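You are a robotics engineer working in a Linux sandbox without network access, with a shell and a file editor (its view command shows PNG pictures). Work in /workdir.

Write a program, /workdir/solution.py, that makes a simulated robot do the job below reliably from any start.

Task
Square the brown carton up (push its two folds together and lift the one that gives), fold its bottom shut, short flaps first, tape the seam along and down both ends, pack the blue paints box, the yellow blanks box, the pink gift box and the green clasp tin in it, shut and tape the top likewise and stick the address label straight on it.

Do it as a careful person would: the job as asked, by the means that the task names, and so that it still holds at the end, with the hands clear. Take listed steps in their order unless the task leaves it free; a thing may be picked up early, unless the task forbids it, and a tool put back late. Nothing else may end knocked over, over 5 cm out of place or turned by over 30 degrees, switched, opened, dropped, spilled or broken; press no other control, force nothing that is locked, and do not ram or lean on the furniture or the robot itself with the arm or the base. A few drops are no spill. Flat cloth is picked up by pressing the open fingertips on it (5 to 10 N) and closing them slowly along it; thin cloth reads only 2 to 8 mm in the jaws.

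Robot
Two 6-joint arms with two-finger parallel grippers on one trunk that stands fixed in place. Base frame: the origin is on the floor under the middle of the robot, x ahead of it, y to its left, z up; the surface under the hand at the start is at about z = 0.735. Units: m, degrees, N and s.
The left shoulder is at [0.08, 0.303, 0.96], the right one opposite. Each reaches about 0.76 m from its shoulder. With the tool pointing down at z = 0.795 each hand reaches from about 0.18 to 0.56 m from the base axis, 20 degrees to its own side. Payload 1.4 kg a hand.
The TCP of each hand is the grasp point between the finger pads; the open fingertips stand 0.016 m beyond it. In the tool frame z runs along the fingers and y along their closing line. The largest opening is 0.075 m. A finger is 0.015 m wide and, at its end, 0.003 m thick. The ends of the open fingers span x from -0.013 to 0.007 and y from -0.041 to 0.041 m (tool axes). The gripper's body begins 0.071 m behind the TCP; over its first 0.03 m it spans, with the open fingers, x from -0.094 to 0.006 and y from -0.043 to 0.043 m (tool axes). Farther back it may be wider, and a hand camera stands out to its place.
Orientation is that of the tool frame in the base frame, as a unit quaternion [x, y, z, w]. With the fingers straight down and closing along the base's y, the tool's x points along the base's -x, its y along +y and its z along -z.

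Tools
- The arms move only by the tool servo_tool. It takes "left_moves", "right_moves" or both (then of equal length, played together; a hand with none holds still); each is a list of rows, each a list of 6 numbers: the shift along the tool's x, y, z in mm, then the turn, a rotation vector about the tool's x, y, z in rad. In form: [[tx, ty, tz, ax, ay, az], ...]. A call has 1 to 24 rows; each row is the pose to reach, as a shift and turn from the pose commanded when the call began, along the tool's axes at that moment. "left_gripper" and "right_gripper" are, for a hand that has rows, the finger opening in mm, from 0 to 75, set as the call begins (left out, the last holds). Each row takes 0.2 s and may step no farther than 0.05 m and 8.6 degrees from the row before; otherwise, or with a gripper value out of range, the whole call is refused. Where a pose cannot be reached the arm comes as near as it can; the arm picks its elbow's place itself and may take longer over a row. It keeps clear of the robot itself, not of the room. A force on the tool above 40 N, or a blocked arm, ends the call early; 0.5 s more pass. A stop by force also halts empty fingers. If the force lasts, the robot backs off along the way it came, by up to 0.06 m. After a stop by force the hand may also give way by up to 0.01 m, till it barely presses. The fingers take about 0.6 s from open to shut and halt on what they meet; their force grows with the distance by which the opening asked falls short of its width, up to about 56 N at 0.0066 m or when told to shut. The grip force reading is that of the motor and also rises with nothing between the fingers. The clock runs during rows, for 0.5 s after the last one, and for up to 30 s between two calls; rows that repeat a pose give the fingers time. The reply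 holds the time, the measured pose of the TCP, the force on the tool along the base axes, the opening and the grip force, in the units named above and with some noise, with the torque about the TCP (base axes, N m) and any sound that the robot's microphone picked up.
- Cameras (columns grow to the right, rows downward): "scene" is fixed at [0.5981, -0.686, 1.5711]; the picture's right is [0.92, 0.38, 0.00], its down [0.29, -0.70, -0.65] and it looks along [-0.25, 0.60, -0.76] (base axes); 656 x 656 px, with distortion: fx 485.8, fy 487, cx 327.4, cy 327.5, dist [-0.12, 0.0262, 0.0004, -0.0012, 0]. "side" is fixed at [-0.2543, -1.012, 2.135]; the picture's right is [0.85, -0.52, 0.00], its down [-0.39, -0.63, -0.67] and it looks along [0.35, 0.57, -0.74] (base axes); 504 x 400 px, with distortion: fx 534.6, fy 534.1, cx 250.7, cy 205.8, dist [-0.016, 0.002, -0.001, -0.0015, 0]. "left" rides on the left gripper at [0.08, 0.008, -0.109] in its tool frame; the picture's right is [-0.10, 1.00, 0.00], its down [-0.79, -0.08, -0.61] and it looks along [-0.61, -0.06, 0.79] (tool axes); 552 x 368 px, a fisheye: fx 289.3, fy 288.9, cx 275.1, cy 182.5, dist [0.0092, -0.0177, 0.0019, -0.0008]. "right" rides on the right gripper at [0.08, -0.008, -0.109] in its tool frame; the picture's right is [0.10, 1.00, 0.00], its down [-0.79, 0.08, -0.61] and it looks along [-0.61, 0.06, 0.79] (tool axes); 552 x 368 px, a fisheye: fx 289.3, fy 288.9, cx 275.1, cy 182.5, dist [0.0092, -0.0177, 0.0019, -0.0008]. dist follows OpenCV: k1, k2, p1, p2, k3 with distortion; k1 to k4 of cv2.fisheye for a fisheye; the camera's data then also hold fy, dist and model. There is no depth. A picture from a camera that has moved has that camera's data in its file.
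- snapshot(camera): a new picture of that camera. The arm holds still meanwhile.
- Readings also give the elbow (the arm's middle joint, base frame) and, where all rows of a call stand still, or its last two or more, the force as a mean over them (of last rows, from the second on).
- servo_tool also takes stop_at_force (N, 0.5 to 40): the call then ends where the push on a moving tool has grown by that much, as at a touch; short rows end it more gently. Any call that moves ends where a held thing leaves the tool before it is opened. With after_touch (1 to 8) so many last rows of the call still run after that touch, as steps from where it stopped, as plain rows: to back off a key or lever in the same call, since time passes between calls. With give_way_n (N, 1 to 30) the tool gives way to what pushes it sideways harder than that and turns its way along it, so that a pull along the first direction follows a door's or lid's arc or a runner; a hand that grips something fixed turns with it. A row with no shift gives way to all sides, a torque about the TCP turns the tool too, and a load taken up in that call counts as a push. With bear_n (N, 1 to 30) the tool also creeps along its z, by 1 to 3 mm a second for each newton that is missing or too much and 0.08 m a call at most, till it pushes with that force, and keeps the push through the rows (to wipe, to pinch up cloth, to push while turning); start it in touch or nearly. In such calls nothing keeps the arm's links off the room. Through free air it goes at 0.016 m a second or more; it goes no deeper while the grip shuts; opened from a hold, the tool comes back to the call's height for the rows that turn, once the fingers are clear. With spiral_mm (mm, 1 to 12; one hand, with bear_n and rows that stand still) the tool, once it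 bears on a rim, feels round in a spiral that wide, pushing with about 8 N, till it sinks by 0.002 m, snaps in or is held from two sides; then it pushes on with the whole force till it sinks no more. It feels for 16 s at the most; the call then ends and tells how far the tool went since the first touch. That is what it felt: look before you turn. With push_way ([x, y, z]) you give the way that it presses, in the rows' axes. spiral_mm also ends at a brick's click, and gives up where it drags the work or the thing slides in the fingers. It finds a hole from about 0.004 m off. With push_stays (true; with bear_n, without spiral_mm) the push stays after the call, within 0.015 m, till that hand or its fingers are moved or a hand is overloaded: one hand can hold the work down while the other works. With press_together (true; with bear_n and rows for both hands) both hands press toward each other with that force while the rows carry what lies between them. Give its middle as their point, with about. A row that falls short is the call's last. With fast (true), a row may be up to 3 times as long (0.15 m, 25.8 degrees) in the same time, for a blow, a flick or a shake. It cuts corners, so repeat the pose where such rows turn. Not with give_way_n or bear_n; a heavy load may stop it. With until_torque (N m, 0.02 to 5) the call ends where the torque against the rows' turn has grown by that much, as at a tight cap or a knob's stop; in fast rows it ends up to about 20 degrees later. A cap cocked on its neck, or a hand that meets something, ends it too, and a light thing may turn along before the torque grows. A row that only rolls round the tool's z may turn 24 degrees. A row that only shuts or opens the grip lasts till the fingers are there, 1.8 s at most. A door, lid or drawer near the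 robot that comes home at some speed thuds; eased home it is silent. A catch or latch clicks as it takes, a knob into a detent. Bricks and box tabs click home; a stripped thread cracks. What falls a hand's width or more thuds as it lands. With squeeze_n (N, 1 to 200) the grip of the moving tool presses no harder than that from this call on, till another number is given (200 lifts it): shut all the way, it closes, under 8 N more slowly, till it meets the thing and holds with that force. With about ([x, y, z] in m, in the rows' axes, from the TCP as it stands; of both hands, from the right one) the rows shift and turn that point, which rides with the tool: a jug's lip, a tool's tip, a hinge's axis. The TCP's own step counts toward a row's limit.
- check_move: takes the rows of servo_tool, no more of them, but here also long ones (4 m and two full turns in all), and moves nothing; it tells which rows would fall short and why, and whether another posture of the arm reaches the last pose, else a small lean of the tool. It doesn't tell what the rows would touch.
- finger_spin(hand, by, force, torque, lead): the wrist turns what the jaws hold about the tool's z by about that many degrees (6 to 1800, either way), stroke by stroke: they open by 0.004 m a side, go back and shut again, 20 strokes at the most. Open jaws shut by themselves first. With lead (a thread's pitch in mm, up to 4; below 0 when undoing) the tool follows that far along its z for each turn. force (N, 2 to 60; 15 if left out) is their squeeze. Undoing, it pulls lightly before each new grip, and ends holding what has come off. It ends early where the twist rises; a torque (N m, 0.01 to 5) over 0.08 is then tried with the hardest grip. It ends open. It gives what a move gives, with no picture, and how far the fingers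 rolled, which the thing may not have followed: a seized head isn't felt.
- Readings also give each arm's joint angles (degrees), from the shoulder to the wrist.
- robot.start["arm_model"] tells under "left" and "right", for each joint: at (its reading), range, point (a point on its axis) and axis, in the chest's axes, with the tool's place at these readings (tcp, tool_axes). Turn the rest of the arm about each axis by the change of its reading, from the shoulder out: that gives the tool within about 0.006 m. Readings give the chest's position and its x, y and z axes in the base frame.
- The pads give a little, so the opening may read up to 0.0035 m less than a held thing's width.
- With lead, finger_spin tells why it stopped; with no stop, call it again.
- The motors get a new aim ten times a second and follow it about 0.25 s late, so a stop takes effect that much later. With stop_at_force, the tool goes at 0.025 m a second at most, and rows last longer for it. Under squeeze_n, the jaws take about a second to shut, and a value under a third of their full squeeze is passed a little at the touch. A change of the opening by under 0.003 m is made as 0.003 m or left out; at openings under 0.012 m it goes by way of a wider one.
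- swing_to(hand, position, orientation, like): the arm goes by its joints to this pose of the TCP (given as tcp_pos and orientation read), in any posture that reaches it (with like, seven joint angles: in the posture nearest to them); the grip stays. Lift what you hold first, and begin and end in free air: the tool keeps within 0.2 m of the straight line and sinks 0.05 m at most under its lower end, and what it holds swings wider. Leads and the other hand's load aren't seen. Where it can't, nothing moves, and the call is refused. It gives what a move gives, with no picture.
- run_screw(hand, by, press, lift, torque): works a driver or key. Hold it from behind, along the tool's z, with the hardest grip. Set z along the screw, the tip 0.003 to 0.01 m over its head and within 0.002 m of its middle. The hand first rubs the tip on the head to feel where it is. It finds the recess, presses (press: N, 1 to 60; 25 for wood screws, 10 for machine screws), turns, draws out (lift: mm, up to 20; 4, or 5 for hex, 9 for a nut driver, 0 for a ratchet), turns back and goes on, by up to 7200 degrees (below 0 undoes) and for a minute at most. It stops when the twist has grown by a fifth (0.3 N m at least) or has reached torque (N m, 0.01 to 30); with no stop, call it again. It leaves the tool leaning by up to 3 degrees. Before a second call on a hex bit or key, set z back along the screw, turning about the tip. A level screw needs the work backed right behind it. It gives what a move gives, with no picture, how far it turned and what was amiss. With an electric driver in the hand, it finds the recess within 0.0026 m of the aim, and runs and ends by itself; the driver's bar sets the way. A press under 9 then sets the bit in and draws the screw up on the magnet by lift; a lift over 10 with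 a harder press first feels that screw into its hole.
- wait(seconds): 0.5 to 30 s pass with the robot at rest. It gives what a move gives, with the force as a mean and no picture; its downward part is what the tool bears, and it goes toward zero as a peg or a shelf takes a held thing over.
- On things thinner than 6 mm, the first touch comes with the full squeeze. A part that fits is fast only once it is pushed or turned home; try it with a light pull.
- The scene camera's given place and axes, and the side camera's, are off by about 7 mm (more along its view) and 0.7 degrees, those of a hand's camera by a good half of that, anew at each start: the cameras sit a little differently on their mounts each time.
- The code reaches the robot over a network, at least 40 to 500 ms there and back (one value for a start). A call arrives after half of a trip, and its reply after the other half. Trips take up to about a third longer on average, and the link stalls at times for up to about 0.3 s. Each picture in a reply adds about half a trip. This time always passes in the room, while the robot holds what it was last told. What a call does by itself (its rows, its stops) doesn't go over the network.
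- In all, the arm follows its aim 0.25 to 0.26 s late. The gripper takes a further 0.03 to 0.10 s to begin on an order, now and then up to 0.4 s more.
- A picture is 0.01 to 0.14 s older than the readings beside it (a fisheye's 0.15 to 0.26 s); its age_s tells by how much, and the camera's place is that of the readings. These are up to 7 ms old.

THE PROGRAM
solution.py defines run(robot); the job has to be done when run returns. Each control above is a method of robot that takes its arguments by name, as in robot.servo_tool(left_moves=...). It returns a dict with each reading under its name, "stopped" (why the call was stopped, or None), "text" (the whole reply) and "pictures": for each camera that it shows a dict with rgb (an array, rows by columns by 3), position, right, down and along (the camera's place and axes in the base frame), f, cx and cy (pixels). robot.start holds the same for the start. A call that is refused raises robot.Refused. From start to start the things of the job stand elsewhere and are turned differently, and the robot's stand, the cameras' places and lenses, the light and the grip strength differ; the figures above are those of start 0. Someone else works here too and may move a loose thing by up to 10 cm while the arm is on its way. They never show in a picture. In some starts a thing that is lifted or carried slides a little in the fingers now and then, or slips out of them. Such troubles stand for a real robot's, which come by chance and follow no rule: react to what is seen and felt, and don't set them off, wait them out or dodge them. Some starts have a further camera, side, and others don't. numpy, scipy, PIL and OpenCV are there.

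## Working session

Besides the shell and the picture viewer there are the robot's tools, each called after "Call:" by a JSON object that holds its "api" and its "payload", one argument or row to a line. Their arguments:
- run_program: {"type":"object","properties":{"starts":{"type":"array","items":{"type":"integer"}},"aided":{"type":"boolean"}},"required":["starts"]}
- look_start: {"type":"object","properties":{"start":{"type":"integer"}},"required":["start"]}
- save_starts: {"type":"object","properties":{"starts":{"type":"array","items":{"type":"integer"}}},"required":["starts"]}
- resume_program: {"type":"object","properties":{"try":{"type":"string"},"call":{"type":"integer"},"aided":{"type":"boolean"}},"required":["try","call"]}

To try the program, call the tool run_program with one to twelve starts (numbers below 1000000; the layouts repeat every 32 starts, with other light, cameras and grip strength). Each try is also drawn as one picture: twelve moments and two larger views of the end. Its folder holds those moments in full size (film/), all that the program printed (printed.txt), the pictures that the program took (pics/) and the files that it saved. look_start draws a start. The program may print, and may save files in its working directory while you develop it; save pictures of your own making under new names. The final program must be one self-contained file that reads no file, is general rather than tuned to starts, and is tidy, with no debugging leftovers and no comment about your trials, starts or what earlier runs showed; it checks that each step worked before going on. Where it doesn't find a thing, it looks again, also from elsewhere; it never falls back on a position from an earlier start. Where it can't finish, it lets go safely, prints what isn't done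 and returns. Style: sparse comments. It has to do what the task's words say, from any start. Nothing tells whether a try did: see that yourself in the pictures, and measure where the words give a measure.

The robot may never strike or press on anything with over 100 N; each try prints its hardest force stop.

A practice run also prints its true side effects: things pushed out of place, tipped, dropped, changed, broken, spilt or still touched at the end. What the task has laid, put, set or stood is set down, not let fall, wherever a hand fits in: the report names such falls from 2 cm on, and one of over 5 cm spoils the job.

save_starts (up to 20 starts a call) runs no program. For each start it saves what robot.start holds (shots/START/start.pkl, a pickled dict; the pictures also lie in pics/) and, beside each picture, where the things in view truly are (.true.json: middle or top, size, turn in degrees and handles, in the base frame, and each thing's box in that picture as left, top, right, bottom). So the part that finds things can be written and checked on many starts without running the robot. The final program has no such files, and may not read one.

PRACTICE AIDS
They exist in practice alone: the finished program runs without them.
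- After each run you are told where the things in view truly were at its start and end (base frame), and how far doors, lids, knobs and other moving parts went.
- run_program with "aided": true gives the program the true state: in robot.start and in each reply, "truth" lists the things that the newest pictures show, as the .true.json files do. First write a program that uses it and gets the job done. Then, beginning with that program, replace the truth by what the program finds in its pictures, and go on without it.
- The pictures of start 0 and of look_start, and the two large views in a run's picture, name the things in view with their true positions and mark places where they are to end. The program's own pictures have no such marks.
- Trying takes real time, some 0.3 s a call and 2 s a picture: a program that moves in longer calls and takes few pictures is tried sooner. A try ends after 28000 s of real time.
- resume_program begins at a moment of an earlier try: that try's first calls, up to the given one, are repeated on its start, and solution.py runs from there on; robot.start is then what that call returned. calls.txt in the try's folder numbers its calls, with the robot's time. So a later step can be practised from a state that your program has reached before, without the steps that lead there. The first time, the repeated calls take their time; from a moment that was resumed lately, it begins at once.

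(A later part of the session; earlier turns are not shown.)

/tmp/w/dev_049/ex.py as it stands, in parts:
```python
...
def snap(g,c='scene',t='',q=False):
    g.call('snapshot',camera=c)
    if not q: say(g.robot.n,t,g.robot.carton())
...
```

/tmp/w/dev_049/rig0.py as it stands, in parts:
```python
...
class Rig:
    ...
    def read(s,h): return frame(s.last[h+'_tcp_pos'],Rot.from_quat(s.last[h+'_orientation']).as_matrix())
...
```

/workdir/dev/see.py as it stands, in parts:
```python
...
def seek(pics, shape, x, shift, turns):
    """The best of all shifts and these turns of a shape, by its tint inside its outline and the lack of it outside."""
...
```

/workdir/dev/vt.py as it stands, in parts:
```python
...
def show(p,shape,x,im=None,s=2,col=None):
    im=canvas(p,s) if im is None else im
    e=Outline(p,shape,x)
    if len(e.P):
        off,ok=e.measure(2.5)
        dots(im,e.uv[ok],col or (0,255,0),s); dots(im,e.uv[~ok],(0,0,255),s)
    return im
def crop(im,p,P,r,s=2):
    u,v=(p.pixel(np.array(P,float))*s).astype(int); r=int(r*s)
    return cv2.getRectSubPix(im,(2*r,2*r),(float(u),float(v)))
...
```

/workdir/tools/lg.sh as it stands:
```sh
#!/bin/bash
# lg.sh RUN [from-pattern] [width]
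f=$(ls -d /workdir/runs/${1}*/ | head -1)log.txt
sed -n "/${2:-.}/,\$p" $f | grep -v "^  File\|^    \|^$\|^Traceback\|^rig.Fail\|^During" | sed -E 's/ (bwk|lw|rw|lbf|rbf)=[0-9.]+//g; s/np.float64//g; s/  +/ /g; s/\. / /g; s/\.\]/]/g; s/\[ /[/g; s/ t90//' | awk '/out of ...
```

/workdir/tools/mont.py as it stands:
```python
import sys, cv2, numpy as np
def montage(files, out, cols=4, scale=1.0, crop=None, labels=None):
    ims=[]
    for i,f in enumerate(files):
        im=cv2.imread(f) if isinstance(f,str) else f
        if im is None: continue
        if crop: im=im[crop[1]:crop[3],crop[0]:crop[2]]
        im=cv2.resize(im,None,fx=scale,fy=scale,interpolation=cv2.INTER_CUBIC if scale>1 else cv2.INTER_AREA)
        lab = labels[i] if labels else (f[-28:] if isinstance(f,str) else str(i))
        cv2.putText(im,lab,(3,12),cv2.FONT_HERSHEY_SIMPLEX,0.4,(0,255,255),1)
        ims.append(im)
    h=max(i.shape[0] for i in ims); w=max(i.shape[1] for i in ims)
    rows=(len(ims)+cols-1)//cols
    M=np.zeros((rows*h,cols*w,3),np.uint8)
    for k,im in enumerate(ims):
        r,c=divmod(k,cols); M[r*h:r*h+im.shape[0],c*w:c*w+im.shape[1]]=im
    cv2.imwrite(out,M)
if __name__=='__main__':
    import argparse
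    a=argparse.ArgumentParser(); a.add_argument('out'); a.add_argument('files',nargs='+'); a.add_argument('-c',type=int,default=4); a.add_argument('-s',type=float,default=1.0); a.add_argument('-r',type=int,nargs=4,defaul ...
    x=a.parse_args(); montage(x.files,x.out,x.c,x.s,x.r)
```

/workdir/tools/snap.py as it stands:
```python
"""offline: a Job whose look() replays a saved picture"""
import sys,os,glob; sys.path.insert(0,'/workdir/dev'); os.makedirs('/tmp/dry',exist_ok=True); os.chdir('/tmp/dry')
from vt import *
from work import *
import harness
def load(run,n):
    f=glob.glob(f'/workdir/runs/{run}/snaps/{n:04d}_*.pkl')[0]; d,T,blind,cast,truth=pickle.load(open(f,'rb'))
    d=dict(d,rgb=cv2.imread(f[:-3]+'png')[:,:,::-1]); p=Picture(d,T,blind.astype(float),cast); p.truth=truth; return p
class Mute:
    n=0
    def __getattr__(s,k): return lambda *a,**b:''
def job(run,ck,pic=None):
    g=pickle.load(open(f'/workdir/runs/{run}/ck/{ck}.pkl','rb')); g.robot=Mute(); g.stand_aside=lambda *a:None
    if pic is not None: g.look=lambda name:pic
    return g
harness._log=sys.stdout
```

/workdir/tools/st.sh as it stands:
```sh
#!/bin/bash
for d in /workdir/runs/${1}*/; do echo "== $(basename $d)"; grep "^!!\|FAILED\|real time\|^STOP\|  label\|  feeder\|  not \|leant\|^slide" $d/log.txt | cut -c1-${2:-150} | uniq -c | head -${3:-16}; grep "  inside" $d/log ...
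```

```bash
cd /workdir; tools/st.sh 102 150 14; tools/lg.sh 102_start249 "##### packing" 150 24;  grep -v "sighting\|File\|^    " runs/102_start251/log.txt | cut -c1-130 | head -16;  grep "sighting" runs/102_start251/log.txt | head -20 | cut -c1-100
```

```text
== 102_start249
      1 !! stow ('blue',) a fingertip came down on the blue paints box
      1 !! stow ('blue',) the left arm is in the way of the robot
      2 !! stow ('blue',) a fingertip came down on the blue paints box
      1 FAILED packing a fingertip came down on the blue paints box Traceback (most recent call last):
      1 real time 774

== 102_start251
      1   not flat (array([0.492, 0.141, 5.095]), np.float64(0.44), 60, np.float64(0.67))
      1   not flat (array([0.492, 0.141, 5.045]), np.float64(0.44), 60, np.float64(0.67))
      1 !! get_bearings () the carton was moved
      1   not flat (array([0.492, 0.141, 5.108]), np.float64(0.44), 60, np.float64(0.67))
      1   not flat (array([0.493, 0.141, 5.062]), np.float64(0.44), 60, np.float64(0.67))
      1 !! get_bearings () the carton was moved
      1   not flat (array([  0.493,   0.141, 365.068]), np.float64(0.44), 60, np.float64(0.67))
      1   not flat (array([0.492, 0.141, 5.087]), np.float64(0.44), 60, np.float64(0.67))
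      1   not flat (array([  0.425,   0.075, -83.436]), np.float64(0.57), 143, np.float64(0.71))
      1   not flat (array([0.492, 0.141, 5.067]), np.float64(0.44), 59, np.float64(0.67))
      1   not flat (array([ 0.424,  0.078, 98.706]), np.float64(0.53), 140, np.float64(0.59))
      1   not flat (array([0.493, 0.141, 5.058]), np.float64(0.44), 59, np.float64(0.67))
      1 !! get_bearings () the carton was moved
      1 FAILED finding the things the carton was moved Traceback (most recent call last):

== 102_start252
      1   not gun (array([   0.277,   -0.503, -110.91 ]), np.float64(0.48), 68, np.float64(0.68))
      1   feeder 0.010135469266346522 1.0
      1   label [-0.    -0.024] -1.2798226250669273 1.0 96 0.9803921568627451
      1 real time 1414
blue 78 yellow 19 pink 67 green 39 
== 102_start254
      1   [530] servo_tool None ['the right forearm leant on something, up to 4 N']
      1   [531] servo_tool None ['the right forearm leant on something, up to 5 N']
      1   feeder 0.0322958933971157 1.0
      1   label [-0.001 -0.025] -1.0156656386976266 1.0 94 0.9830508474576272
      1 real time 1555
blue 105 yellow 33 pink 51 green 33 
##### packing 436
438 carton [0.44 -0.008] [113 2 -1 1 3 -2] 0.94/155/1.0 0.86/102/1.0 | C[0.512, 0.021, 0.787] y-68
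444 saw blue [0.272 0.526 54.336] 1.00/100 err [-0.1 1 0.3]
 [447] servo_tool None ["left hand out of reach, approached as far as the arm can: row 1 (row 1: the arm would meet the robot's body; short by 0.009 m
 [448] servo_tool None ["left hand out of reach, approached as far as the arm can: row 1 (row 1: the arm would meet the robot's body; short by 0.016 m
!! stow ('blue',) a fingertip came down on the blue paints box
 last):
 [450] servo_tool None ["left hand out of reach, approached as far as the arm can: row 1 (row 1: the arm would meet the robot's body; short by 0.01 m 
 [451] servo_tool None ["left hand out of reach, approached as far as the arm can: row 1 (row 1: the arm would meet the robot's body; short by 0.005 m
460 saw blue [0.272 0.527 54.431] 0.99/102 err [0.5 2 0.4]
 [464] servo_tool None ["left hand out of reach, approached as far as the arm can: row 1 (row 1: the arm would meet the robot's body; short by 0.006 m
 [465] servo_tool None ["left hand out of reach, approached as far as the arm can: row 1 (row 1: the arm would meet the robot's body; short by 0.02 m 
!! stow ('blue',) the left arm is in the way of the robot
^^^^^^^^^^^^^^^^^^^^^^^^^^^^^^^^^^^^^^^^^^^^^^^^^^^^^^^^^^^^^^^^^^^^^^^^^^^^
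 [467] servo_tool None ["left hand out of reach, approached as far as the arm can: row 1 (row 1: the arm would meet the robot's body; short by 0.004 m
 [468] servo_tool None ["left hand out of reach, approached as far as the arm can: row 1 (row 1: the arm would meet the robot's body; short by 0.004 m
477 saw blue [0.272 0.526 54.407] 1.00/99 err [0.3 0.8 0.4]
 [481] servo_tool None ["left hand out of reach, approached as far as the arm can: row 1 (row 1: the arm would meet the robot's body; short by 0.007 m
 [482] servo_tool None ["left hand out of reach, approached as far as the arm can: row 1 (row 1: the arm would meet the robot's body; short by 0.015 m
!! stow ('blue',) a fingertip came down on the blue paints box
 last):
 [484] servo_tool None ["left hand out of reach, approached as far as the arm can: row 1 (row 1: the arm would meet the robot's body; short by 0.01 m 
 [485] servo_tool None ["left hand out of reach, approached as far as the arm can: row 1 (row 1: the arm would meet the robot's body; short by 0.005 m
494 saw blue [0.272 0.526 54.455] 1.00/102 err [0.5 1.4 0.5]
##### finding the things 0
  not flat (array([0.492, 0.141, 5.095]), np.float64(0.44), 60, np.float64(0.67))
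7 saw flat [  0.427   0.084 -83.509] 0.62/149 err [ -18.1   13.8 -179.8]
  not flat (array([0.492, 0.141, 5.045]), np.float64(0.44), 60, np.float64(0.67))
76 saw flat [  0.424   0.076 -83.368] 0.61/150 err [ -20.8    6.4 -179.7]
!! get_bearings () the carton was moved
Traceback (most recent call last):
rig.Failure: the carton was moved

  not flat (array([0.492, 0.141, 5.108]), np.float64(0.44), 60, np.float64(0.67))
85 saw flat [  0.425   0.075 -83.419] 0.59/145 err [ -19.9    5.7 -179.8]
  not flat (array([0.493, 0.141, 5.062]), np.float64(0.44), 60, np.float64(0.67))
154 saw flat [  0.427   0.084 -83.537] 0.61/151 err [ -17.9   14.2 -179.9]
!! get_bearings () the carton was moved
Traceback (most recent call last):
rig.Failure: the carton was moved
  sighting scene [  0.445   0.073 -81.499   0.006  -1.476   2.674] 0.71 88
  sighting side [  0.422   0.069 -81.986   0.001   0.969   1.051] 0.91 31
  sighting left [  0.429   0.081 -82.941  -0.01    1.423  -1.47 ] 0.59 155
  sighting left [  0.416   0.072 -84.946  -0.018   1.084   1.202] 0.58 152
  sighting left [  0.445   0.075 -83.103  -0.004  -0.023  -0.135] 0.66 166
  sighting left [  0.434   0.078 -84.43   -0.007  -0.616   1.501] 0.73 193
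  sighting left [  0.437   0.078 -81.867  -0.     -1.474  -0.176] 0.67 223
  sighting left [  0.429   0.066 -84.81   -0.007  -1.201  -0.504] 0.5 136
  sighting left [  0.428   0.067 -82.608   0.001   1.79   -1.146] 0.58 171
  sighting left [  0.415   0.079 -85.518  -0.01    0.967   0.487] 0.58 159
  sighting left [  0.435   0.081 -81.744   0.001   0.482  -0.479] 0.64 190
  sighting right [  0.447   0.081 -83.074   0.006   7.964   3.263] 0.57 158
  sighting right [  0.435   0.097 -80.883   0.014   8.055  -1.854] 0.55 153
  sighting right [  0.46    0.075 -83.34    0.001   6.62    1.272] 0.67 232
  sighting right [  0.441   0.095 -81.723   0.015   5.105   2.565] 0.73 190
  sighting right [  0.455   0.081 -81.863   0.015   7.478   1.91 ] 0.69 206
  sighting right [  0.43    0.096 -81.004   0.007   9.032   4.186] 0.56 148
  sighting right [  0.453   0.089 -81.569   0.005   5.998   2.766] 0.45 117
  sighting right [  0.421   0.095 -81.384   0.009   7.153   3.508] 0.59 147
  sighting right [  0.504   0.121 -75.51   -0.018   0.181   9.509] 0.49 112
```

```bash
cd /workdir && grep -m2 "out of reach" runs/102_start249/log.txt | cut -c1-400; grep -E "^44[1-9] " runs/102_start249/trace.txt | grep " l " | cut -c1-150; ls runs/102_start249/ck; python3 tools/mont.py /tmp/m.png runs/102_start251/snaps/0003_scene.png runs/102_start251/snaps/0004_side.png $(ls runs/102_start251/snaps/*left.png | head -2) -c 2
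```

```text
  [447] servo_tool None ["left hand out of reach, approached as far as the arm can: row 1 (row 1: the arm would meet the robot's body; short by 0.009 m and 0.0 degrees)"]
  [448] servo_tool None ["left hand out of reach, approached as far as the arm can: row 1 (row 1: the arm would meet the robot's body; short by 0.016 m and 0.0 degrees)"]
441 441 fetch/take/travel l 10 ok q [ 44.   0. 142.   9.   6.  -9.] dq [ 0.2 -0.1  0.5  1.8  0.3  0.4] push [0. 0. 0.] P [ 1.4  0.7 -0.6] F [0.1 0.  0
442 442 fetch/take/settle l 1 ok q [ 44.   0. 142.   9.   6.  -9.] dq [ 0.3 -0.1  0.5 -0.2  0.4  0.3] push [0. 0. 0.] P [ 0.3 -0.9  1.1] F [-0.1 -0.7 
443 443 fetch/take/settle l 2 ok q [ 44.   0. 142.   9.   6.  -9.] dq [ 0.2 -0.1  0.3 -0.2  0.3  0. ] push [0. 0. 0.] P [ 0.2 -0.5  0.3] F [-2.8 -1.1 
445 445 fetch/take/move l 2 ok q [ 44.   6. 144.   1.   5.  -9.] dq [-0.  -0.   0.4  1.1  0.2 -0.1] push [0. 0. 0.] P [ 0.7  0.6 -0.2] F [1.  0.3 2.8]
446 446 fetch/take/settle l 1 ok q [ 44.   6. 144.   1.   5.  -9.] dq [-0.  -0.   0.4 -0.3  0.1  0.1] push [0. 0. 0.] P [-0.2 -0.4  1.1] F [-0.1 -1.6 
447 449 fetch/take/move l 3 ok q [ 44.  14. 147. -10.   5.  -9.] dq [ 0.  -7.7 -1.9  9.7  0.1  0.1] push [0. 0. 0.] P [ 16.1  19.7 -52. ] F [ 0.3 -0.7
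152.pkl
193.pkl
244.pkl
294.pkl
332.pkl
356.pkl
404.pkl
436.pkl
71.pkl
95.pkl[ WARN:0@0.026] global loadsave.cpp:275 findDecoder imread_('runs/102_start251/snaps/0003_scene.png'): can't open/read file: check file path/integrity
[ WARN:0@0.026] global loadsave.cpp:275 findDecoder imread_('runs/102_start251/snaps/0004_side.png'): can't open/read file: check file path/integrity
```

View /tmp/m.png

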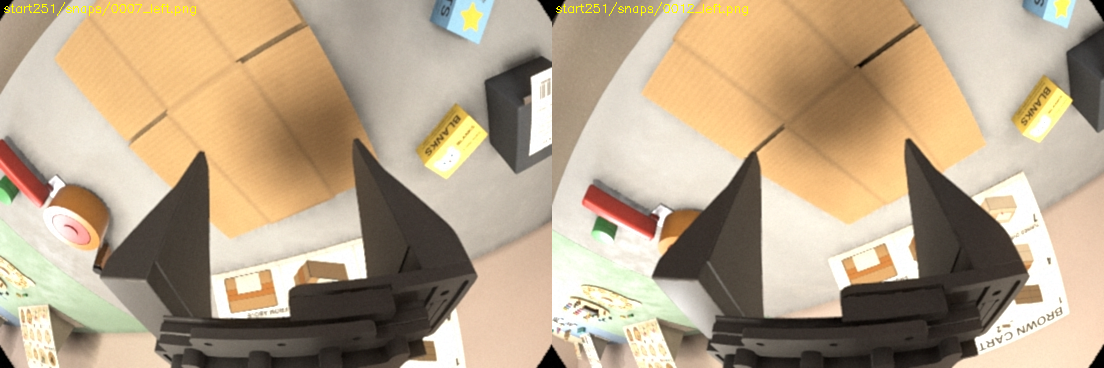

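```bash
cd /workdir && ls runs/102_start251/snaps | grep png | head -8 | tr '\n' ' '; cat > /tmp/g1.py <<'E'
exec(open('/workdir/tools/snap.py').read())
ims=[]
import glob
ns=[int(f.split('/')[-1][:4]) for f in sorted(glob.glob('/workdir/runs/102_start251/snaps/*.png'))]
for n in (ns[0],ns[1],7):
    p=load('102_start251',n); x=vec(.445,.070,96.3); S=SHAPES['flat']
    row=[]
    for flip in (0,180):
        fit=Fit([p],S,seek([p],S,x+(0,0,flip),.04,(-4,0,4)),(.02,.02,10)); print(n,fit.x,round(fit.support,2),fit.count,round(fit.shown,2))
        r=140 if not p.fisheye else 200
        row.append(cv2.resize(crop(show(p,S,fit.x),p,(.445,.07,TABLE),r),(560,560)))
    ims.append(np.vstack(row))
cv2.imwrite('/tmp/m.png',np.hstack(ims))
E
python3 /tmp/g1.py
```

```text
0002_scene.png 0003_side.png 0004_scene.png 0007_left.png 0008_scene.png 0009_side.png 0012_left.png 0015_left.png 2 [ 0.441  0.078 96.349] 0.93 103 0.51
2 [  0.446   0.078 275.762] 0.53 63 0.57
3 [ 0.42   0.073 96.73 ] 0.94 32 0.44
3 [  0.426   0.07  277.725] 0.91 31 0.44
7 [ 0.425  0.08  96.064] 0.45 119 0.71
7 [  0.427   0.084 276.494] 0.61 147 0.67
```

View /tmp/m.png

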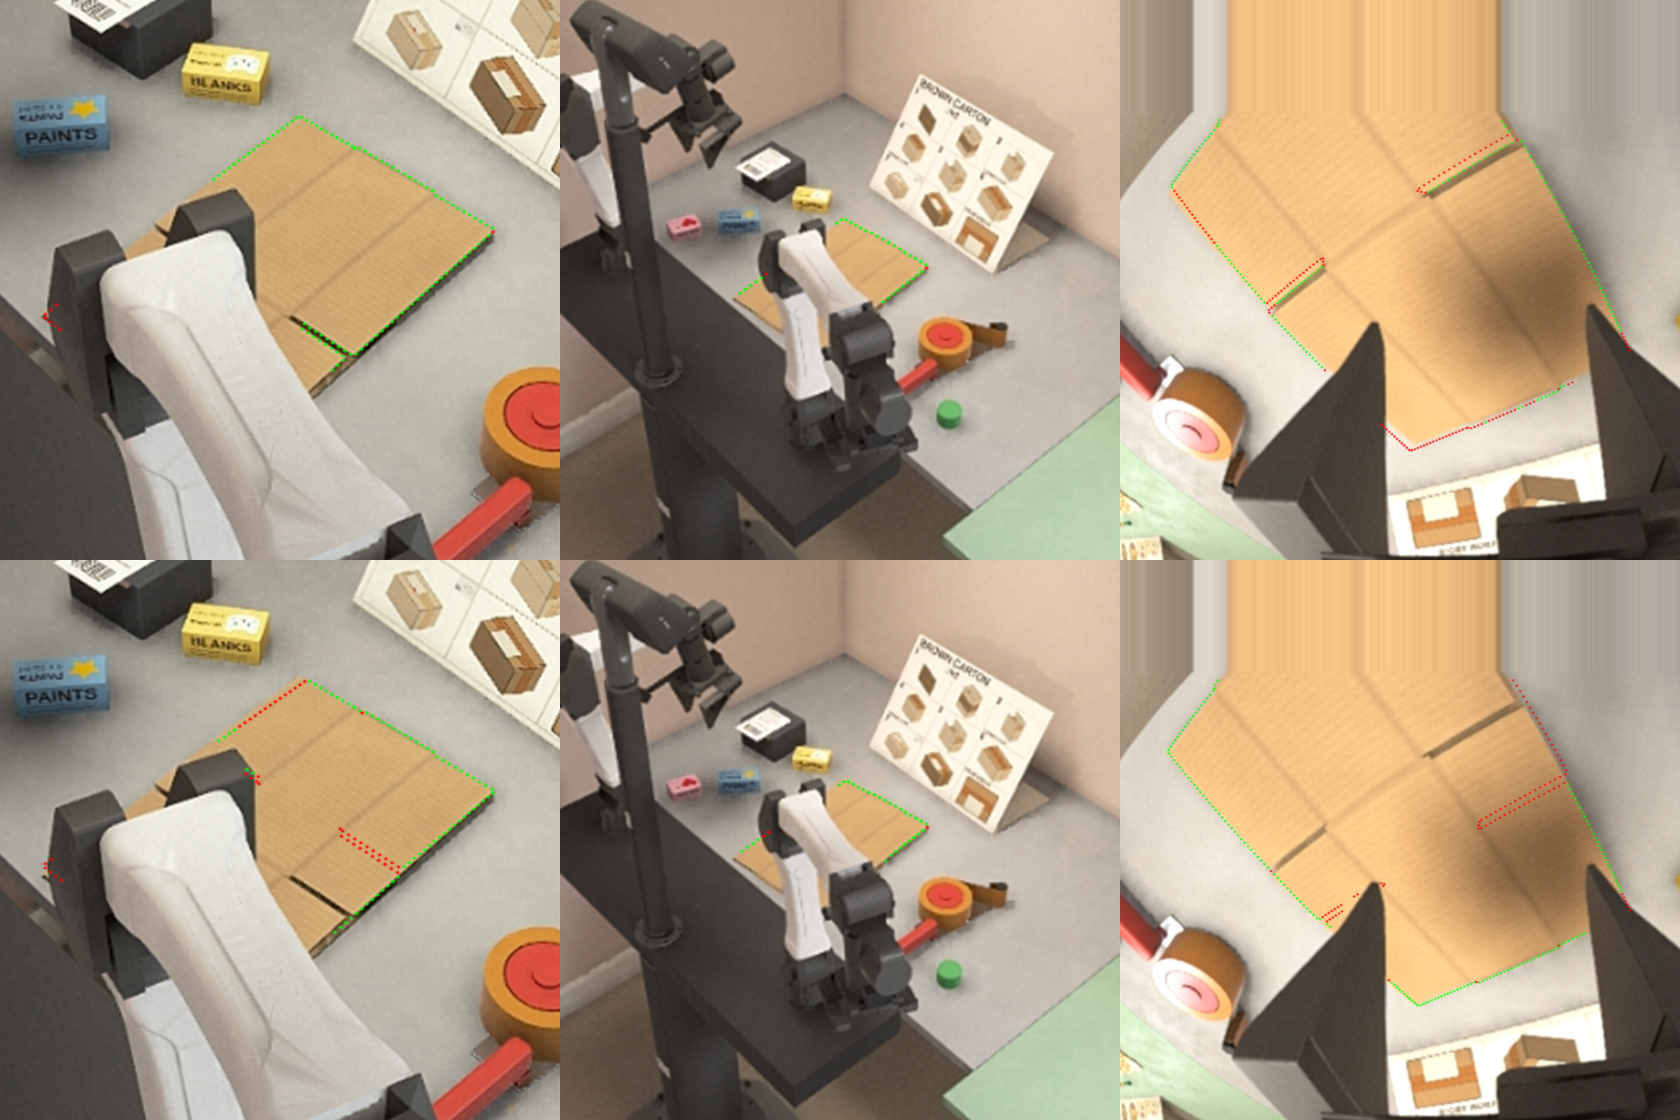

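```bash
cd /workdir; wc -l dev/*.py; cat dev/eyes.py
```

```text
    28 dev/dbg.py
    85 dev/ex.py
   287 dev/eyes.py
   136 dev/geo.py
   269 dev/hands.py
    93 dev/harness.py
   188 dev/job.py
    50 dev/kin.py
    65 dev/plan.py
   415 dev/rig.py
    36 dev/rig0.py
   377 dev/seal.py
   236 dev/see.py
    70 dev/see0.py
   281 dev/setup.py
    90 dev/things.py
    46 dev/vt.py
   259 dev/work.py
  3011 total
from things import *
from scipy.optimize import least_squares
from harness import say, traceback, keep, Spy  #dbg

CAMERA_SPREAD = vec(7, 7, 12, 0.7, 0.7, 0.7)
TRUNK = np.array([(x, y, 0.92, 0.075) for x in (-0.04, 0.05) for y in np.linspace(-0.36, 0.36, 13)]
                 + [(0, 0, z, 0.05) for z in np.arange(1, 1.7, 0.05)])
TABLE_TOP = grid(np.linspace(0.25, 0.7, 10), np.linspace(-0.5, 0.5, 21), TABLE).reshape(-1, 3)
# For each thing: the tint, height and size of the patch to look for, and by how many degrees it can be turned unnoticed.
SIGNS = {tint: (tint, size[2] / 2, 0.018, 0 if size[0] == size[1] else 180) for tint, size in GOODS.items()}
SIGNS.update(flat=('card', 0.01, 0.08, 360), gun=('red', 0.054, 0.025, 360), label=('white', LABEL_HIGH, 0.025, 360))
WORDS = {'flat': 'carton', 'gun': 'tape gun', 'label': 'address label', 'blue': 'blue paints box', 'yellow': 'yellow blanks box',
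         'pink': 'pink gift box', 'green': 'green clasp tin'}


def loose(x):
    return frame((x[0], x[1], TABLE + x[3]), rz(x[2]) @ rx(x[4]) @ ry(x[5]))


def loose_numbers(T):
    yaw, a, b = Rot.from_matrix(T[:3, :3]).as_euler('ZXY', degrees=True)
    return vec(T[0, 3], T[1, 3], yaw, T[2, 3] - TABLE, a, b)


def from_above(pics, tint, points):
    """The mean match of a tint at each of these points, and whether any picture shows it."""
    flat = points.reshape(-1, 3)
    shown = np.array([pic.shows(flat) for pic in pics])
    match = sum(sample(pic.tint(tint), pic.pixel(flat)) * s for pic, s in zip(pics, shown)) / shown.sum(0).clip(1)
    return match.reshape(points.shape[:2]), shown.any(0).reshape(points.shape[:2])


class Eyes(Rig):
    """The rig with its cameras, and where they last saw each thing as x, y and yaw."""

    def __init__(self, robot):
        super().__init__(robot)
        pictures = robot.start['pictures']
        self.fixed = {name: View(pictures[name]).T for name in ('scene', 'side') if name in pictures}
        self.askew, self.watching = {name: np.zeros(6) for name in self.fixed}, ['scene']
        self.mounts = {arm: inv(arm.read) @ View(pictures[arm.name]).T for arm in self.arms}
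        self.casts, self.seen, self.home = {}, {}, {}
        self.near, self.right, self.left = 0.2, -0.7, 0.7

    def bulk(self, arm, q):
        joints = forward(arm.side, q)[1]
        return np.vstack([arm.shape()(q), np.c_[np.linspace(joints[0], joints[2], 8), np.full(8, 0.04)]]) + (0, 0, 0, 0.012)

    def look(self, name):
        data = self.call('snapshot', camera=name)['pictures'][name]
        own = next((arm for arm in self.arms if arm.name == name), None)
        blind = [self.bulk(arm, arm.link(arm.motor, arm.way)) for arm in self.arms if arm is not own] + [TRUNK]
        if own:
            blind.append(placed(own.pose, np.vstack([hand_balls(own.width)[:30], own.cargo])) + (0, 0, 0, 0.002))
            T = own.pose @ self.mounts[own] @ twist(own.error[19:] * MM_DEG)
        else:
            T = self.fixed[name] @ twist(self.askew[name] * MM_DEG)
        pic = Picture(data, T, np.vstack(blind), self.casts.get(name))
        self.casts[name] = pic.cast
        self.robot.saw(name, pic)  #dbg
        return pic

    def overview(self):
        """A picture from each of the fixed cameras that are known to agree."""
        return [self.look(name) for name in self.watching]

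    def stand_aside(self, points, arms):
        """Draw these arms back to where they hide least of the points from the fixed cameras."""
        goals = {}
        for arm in arms:
            def cost(q):
                balls = self.bulk(arm, q)
                hidden = sum(behind(T[:3, 3], points, balls).mean() * share for T, share in zip(self.fixed.values(), (1, 0.4)))
                return hidden + 3e-4 * abs(q[0] - arm.aim[0]) + 10 * (self.space.ruler()(balls[:-9]) < 0.01)

            q = min((vec(arm.side * h, -12, 101, 78, 0, 0) for h in (0, 30, 60, 90, 110)), key=cost)
            if np.abs(q - arm.aim).max() > 5:
                goals[arm] = arm.stand(arm.error) @ forward(arm.side, q)[0]
        if goals:
            self.travel(goals)

    def roomy(self, arm, width=None, without=()):
        """A test of whether a pose is in reach by so many degrees and free by so many metres."""
        ruler, balls, other = self.space.ruler(without, TABLE - 1), arm.shape(width), self.other(arm).balls()

        def test(T, room, gap):
            if arm.room(T) < room:
                return False
            spheres = balls(arm.angles(T))
            return min(ruler(spheres), arm_gap(spheres, other)) > gap and (spheres[:, 2] - spheres[:, 3]).min() > TABLE
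        return test

    def find(self, name, pics, lie=FLAT):
        """Search all the table for a thing."""
        tint, high, size, period = SIGNS[name]
        if lie is not FLAT:
            high, period = at(lie, BULK[name][0][0])[2], period or 180
        points = grid(np.arange(self.near, self.near + 0.6, 0.01), np.arange(self.right, self.left, 0.01), TABLE + high)

        def blurred(tint, by):
            return cv2.GaussianBlur(from_above(pics, tint, points)[0], (0, 0), by * size / 0.01)

        score = blurred(tint, 1) * blurred('dark', 2) if name == 'label' else blurred(tint, 1) - blurred(tint, 2)
        peaks = np.nonzero((score == cv2.dilate(score, np.ones((7, 7)))) & (score > 0.3 * score.max()) & (score > 0.01))
        shape, fits = SHAPES[name].posed(lambda x: planar(x) @ lie), []
        for p in points[peaks][np.argsort(-score[peaks])[:3]]:
            for first in (0, 180)[:1 + (period > 180)]:
                x = seek(pics, shape, vec(p[0], p[1], first), 0.025 + size / 2, range(-90, 90, 12) if period else (0,))
                fits += [self.refit(name, pics, x + (0, 0, flip), 0.012, lie) for flip in (0, 180)[:1 + (name == 'flat')]]
        return max(fits, key=lambda fit: fit.count * fit.support, default=None)

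    def refit(self, name, pics, x, shift, lie=FLAT):
        shape, turns = SHAPES[name].posed(lambda x: planar(x) @ lie), SIGNS[name][3] > 0 or lie is not FLAT
        if 'carton' in self.space:
            pics = [pic.screened(filling(self.space['carton'])) for pic in pics]
        fit = Fit(pics, shape, seek(pics, shape, x, shift, (-8, -4, 0, 4, 8) if turns else (0,)), (0.02, 0.02, 10 * turns))
        fit.lie = lie
        return fit

    def viewpoints(self, arm, target, count):
        """Poses as unlike each other as may be from which a hand's camera sees the target."""
        chance, roomy, poses = np.random.default_rng(1), self.roomy(arm), []
        for _ in range(1500):
            R = rz(chance.uniform(-130, 130)) @ ry(chance.uniform(-60, 15)) @ rx(chance.uniform(-35, 35)) @ DOWN
            eye = target - R @ unit((-0.4, 0, 0.92)) * chance.uniform(0.24, 0.34)
            T = frame(eye - R @ self.mounts[arm][:3, 3], R)
            if eye[2] - target[2] > 0.19 and roomy(T, 8, 0.025):
                poses.append(T)
        angles = np.array([arm.angles(T) for T in poses]) * (1, 1, 1, 1, 1, 0.5)
        chosen = [int(np.argmin(np.abs(angles - angles.mean(0)).sum(1)))] if poses else []
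        while 0 < len(chosen) < min(count, len(poses)):
            chosen.append(int(cdist(angles, angles[chosen]).min(1).argmax()))
        return [poses[i] for i in chosen]

    def sighting(self, name, arm=None):
        """Where a camera makes the flat carton appear, with the whitening for that."""
        pic, shape = self.look(name), SHAPES['flat'].posed(loose)
        x = seek([pic], shape, np.r_[self.seen['flat'], 0, 0, 0], 0.06, range(-9, 10, 3))
        x = x if arm else seek([pic], shape, x, 0.025, (-3, 0, 3))
        fit = Fit([pic], shape, x, (0.03, 0.03, 5, 0.02, 4, 4), (14, 9, 6, 4, 3, 2.5) if arm else (6, 4, 3, 2.5))
        say('  sighting', name, fit.x, round(fit.support, 2), fit.count)  #dbg
        if fit.support < 0.55 or fit.count < (50 if arm else 30):
            return []
        floor = vec(1e-3, 1e-3, 0.25, 1e-3, 0.3, 0.3) * (1 if arm else 0.5)
        white = np.linalg.inv(np.linalg.cholesky(np.linalg.inv(fit.sureness + 1e-6 * np.eye(6)) + np.diag(floor ** 2)))
        return [(name, pic.T, (arm.motor, arm.way) if arm else None, fit.x, white)]

    def adjust(self, sightings):
        """Settle the errors of arms and cameras so that all sightings agree on the flat carton."""
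        arms, cameras = {arm.name: arm for arm in self.arms}, len(self.fixed)
        means, spreads = np.r_[ERROR_MEAN, ERROR_MEAN, np.zeros(6 * cameras)], np.r_[ERROR_SPREAD, ERROR_SPREAD, np.tile(CAMERA_SPREAD, cameras)]

        def errors(z):
            return dict(zip([*arms, *self.fixed], np.split(means + z[3:] * spreads, np.cumsum([len(ERROR_MEAN)] * 2 + [6]))))

        def misses(z):
            e, carton, out = errors(z), planar(z[:3]), [z[3:]]
            for name, assumed, joints, x, white in sightings:
                if joints:
                    T = arms[name].hand(*joints, e[name]) @ self.mounts[arms[name]] @ twist(e[name][19:] * MM_DEG)
                else:
                    T = self.fixed[name] @ twist(e[name] * MM_DEG)
                d = loose_numbers(assumed @ inv(T) @ carton) - x
                d = white @ np.r_[d[:2], wrap(d[2]), d[3:]]
                out.append(d / (1 + d @ d / 30) ** 0.25)
            return np.concatenate(out)

        z = least_squares(misses, np.r_[self.seen['flat'], np.zeros(len(spreads))], x_scale='jac', max_nfev=12).x
        say('  adjusted', z[:3], 'misses', np.linalg.norm(misses(z)[len(spreads):].reshape(-1, 6), axis=1).round(1), 'prior', (z[3:] ** 2).sum().round())  #dbg
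        self.seen['flat'], self.space['flat'] = z[:3], bulk_of('flat', z[:3])
        self.askew, self.watching = errors(z), [sighting[0] for sighting in sightings if sighting[0] in self.fixed]
        for arm in self.arms:
            arm.error = self.askew.pop(arm.name)
            arm.aim = arm.link(arm.motor, arm.way)

    def measure_table(self, pics):
        """Find the table's edges, and fence off the wall at its left end."""
        xs, ys = np.arange(0.1, 0.95, 0.005), np.arange(-0.8, 0.8, 0.005)
        table, shown = from_above(pics, 'table', grid(xs, ys, TABLE))

        def extent(values, axis):
            bare = (table.sum(axis) > 0.3 * shown.sum(axis)) & (shown.sum(axis) > 12)
            return values[cv2.morphologyEx(bare.astype(np.uint8), cv2.MORPH_OPEN, np.ones((5, 1))).ravel() > 0][[0, -1]]

        self.near, (self.right, self.left) = extent(xs, 1)[0], extent(ys, 0)
        if self.near < 0.17:
            # The floor has the table's colour, but not its brightness.
            points = grid(xs[12:64], ys[60:-60], TABLE)
            greys = [np.log(sample(pic.grey, pic.pixel(points))) for pic in pics]
            self.near = xs[13 + sum(np.abs(grey[3:] - grey[:-3]).clip(0, 0.15).sum(1) for grey in greys).argmax()]
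        self.space['wall'] = [(frame((0.5, self.left + 0.1, 1)), (1, 0.1, 1))]

    def fence_board(self, pic):
        """Fence off the board at the back of the table, whose foot lies just before its lowest row of drawings."""
        points = grid(np.arange(self.near + 0.3, 0.95, 0.005), np.arange(-0.4, 0.4, 0.005), TABLE)
        prints = points[from_above([pic], 'card', points)[0] > 0.3]
        known, rays = stacked([box for name, x in self.seen.items() for box in bulk_of(name, x)]), pic.T[:3, 3] - prints
        for high in (0, 0.03, 0.06):
            free = box_gaps(prints + rays * high / rays[:, 2:], *known) > 0.018
            prints, rays = prints[free], rays[free]
        prints = prints[(cdist(prints, prints) < 0.012).sum(1) > 9]
        board, half = frame((self.near + 0.42, 0, TABLE)), 0.4
        if len(prints) > 60:
            first = prints[np.argsort(prints[:, 0])[:len(prints) // 2]].mean(0)
            R = max((rz(a) for a in range(-16, 17, 2)), key=lambda R: ((prints - first) @ R)[:, 0].min())
            depth, across, _ = (prints @ R).T
            row = across[depth < depth.min() + 0.04]
            board, half = frame(R @ (depth.min() - 0.025, (row.min() + row.max()) / 2, TABLE), R), max(0.23, 0.42 - np.ptp(row) / 2 - 0.03)
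        self.space['board'] = [(board @ frame(R=ry(15)) @ frame((0.1, 0, 0.15)), (0.1, half, 0.17))]

    def note_down(self, name, fit, least=0.6, shown=0.55):
        """Keep what was seen of a thing if enough of its outline bears it out."""
        if fit is None or fit.support < least or fit.count < 25 or fit.shown < shown:
            say('  not', name, fit and (fit.x, round(fit.support, 2), fit.count, round(fit.shown, 2)))  #dbg
            return False
        self.seen[name], self.space[name] = vec(*fit.x[:2], wrap(fit.x[2])), bulk_of(name, fit.x, fit.lie)
        self.robot.judge(name, fit)  #dbg
        return True

    def peer(self, arm, target):
        """A picture from the hand's camera, taken from as nearly above the target as the arm can get."""
        roomy, best = self.roomy(arm), (-np.inf, None)
        facing = heading(target - (0.06, 0.3 * arm.side, 0))
        for yaw, pitch, off, far in itertools.product((0, -30, 30), (-15, 0, 15, 30), (15, 28, 42), (0.27, 0.34)):
            R = down(facing + yaw, pitch)
            T = frame(target - R @ (ry(-off)[:, 2] * far + self.mounts[arm][:3, 3]), R)
            if roomy(T, 5, 0.03):
                best = max(best, (-abs(pitch + off) - abs(yaw) / 4 - 100 * far + min(off, 28), T), key=lambda b: b[0])
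        if best[1] is None:
            return None
        self.travel({arm: best[1]})
        self.settle(arm, tolerance=1)
        return self.look(arm.name)

    def glances(self, pics, hints):
        """Pictures of the fixed cameras, together and singly, then also of the hands' from the hinted places and all round."""
        yield pics
        yield from ([pic] for pic in pics if len(pics) > 1)
        for x, y in hints[::-1] + [(self.near + x, y) for y in (0.35, 0.1, -0.15, -0.4) for x in (0.1, 0.3)]:
            arm = self.L if y > 0 else self.R
            pic = None if arm.held or arm.push.any() else self.peer(arm, vec(x, y, TABLE))
            if pic:
                yield [pic]
                self.stand_aside(vec(x, y, TABLE)[None], [arm])
                yield self.overview()

    def search(self, name, pics=None, lies=(FLAT,)):
        """Find a thing wherever it is, and tell in which of these ways it lies."""
        hints = [self.seen[name][:2]] if name in self.seen else []
        for group in self.glances(pics or self.overview(), hints):
            fits = [fit for fit in (self.find(name, group, lie) for lie in lies) if fit]
            fit = max(fits, key=lambda fit: fit.count * fit.support ** 2 * (1 + 0.15 * (fit.lie is FLAT)), default=None)
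            len(lies) > 1 and say('  lies', *['%.2f/%d' % (f.support, f.count) for f in fits])  #dbg
            if self.note_down(name, fit, *(0.7, 0.4) if name in GOODS and not group[0].fisheye else (0.58, 0.55)):
                return fit.lie
            if fit and fit.count > 5 and all(np.hypot(*(fit.x[:2] - hint)) > 0.05 for hint in hints):
                hints.append(fit.x[:2])
        raise Failure(f'the {WORDS[name]} cannot be found')

    def get_bearings(self):
        """Learn the errors of arms and cameras from views of the flat carton, then find everything."""
        self.space['unknown'] = [(frame((0.6, 0, TABLE)), (0.42, 1, 0.095)), (frame((0.75, 0, 1)), (0.13, 0.4, 0.1))]
        self.space['wall'] = [(frame((0.5, 0.6, 1)), (1, 0.1, 1))]
        self.stand_aside(TABLE_TOP, self.arms)
        fits = {name: self.find('flat', [self.look(name)]) for name in self.fixed}
        self.watching = [max(fits, key=lambda name: fits[name].support * fits[name].shown + 0.2 * (name == 'scene') if fits[name] else 0)]
        self.search('flat')
        sightings = [sighting for name in self.fixed for sighting in self.sighting(name)]
        for arm in self.arms:
            for T in self.viewpoints(arm, vec(*self.seen['flat'][:2], TABLE), 9):
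                self.travel({arm: T})
                self.settle(arm, tolerance=1)
                sightings += self.sighting(arm.name, arm)
            self.stand_aside(TABLE_TOP, [arm])
        before = self.seen['flat']
        self.search('flat')
        if np.abs((self.seen['flat'] - before) / (0.005, 0.005, 1.5)).max() > 1:
            raise Failure('the carton was moved')
        if any(sum(s[0] in names for s in sightings) < least for names, least in ((self.fixed, 1), (['left'], 3), (['right'], 3))):
            raise Failure('the cameras do not see the carton')
        self.adjust(sightings)
        pics = self.overview()
        self.measure_table(pics)
        for name in ('label', 'gun', *GOODS):
            self.search(name, pics)
        self.fence_board(pics[0])
        del self.space['unknown']
```

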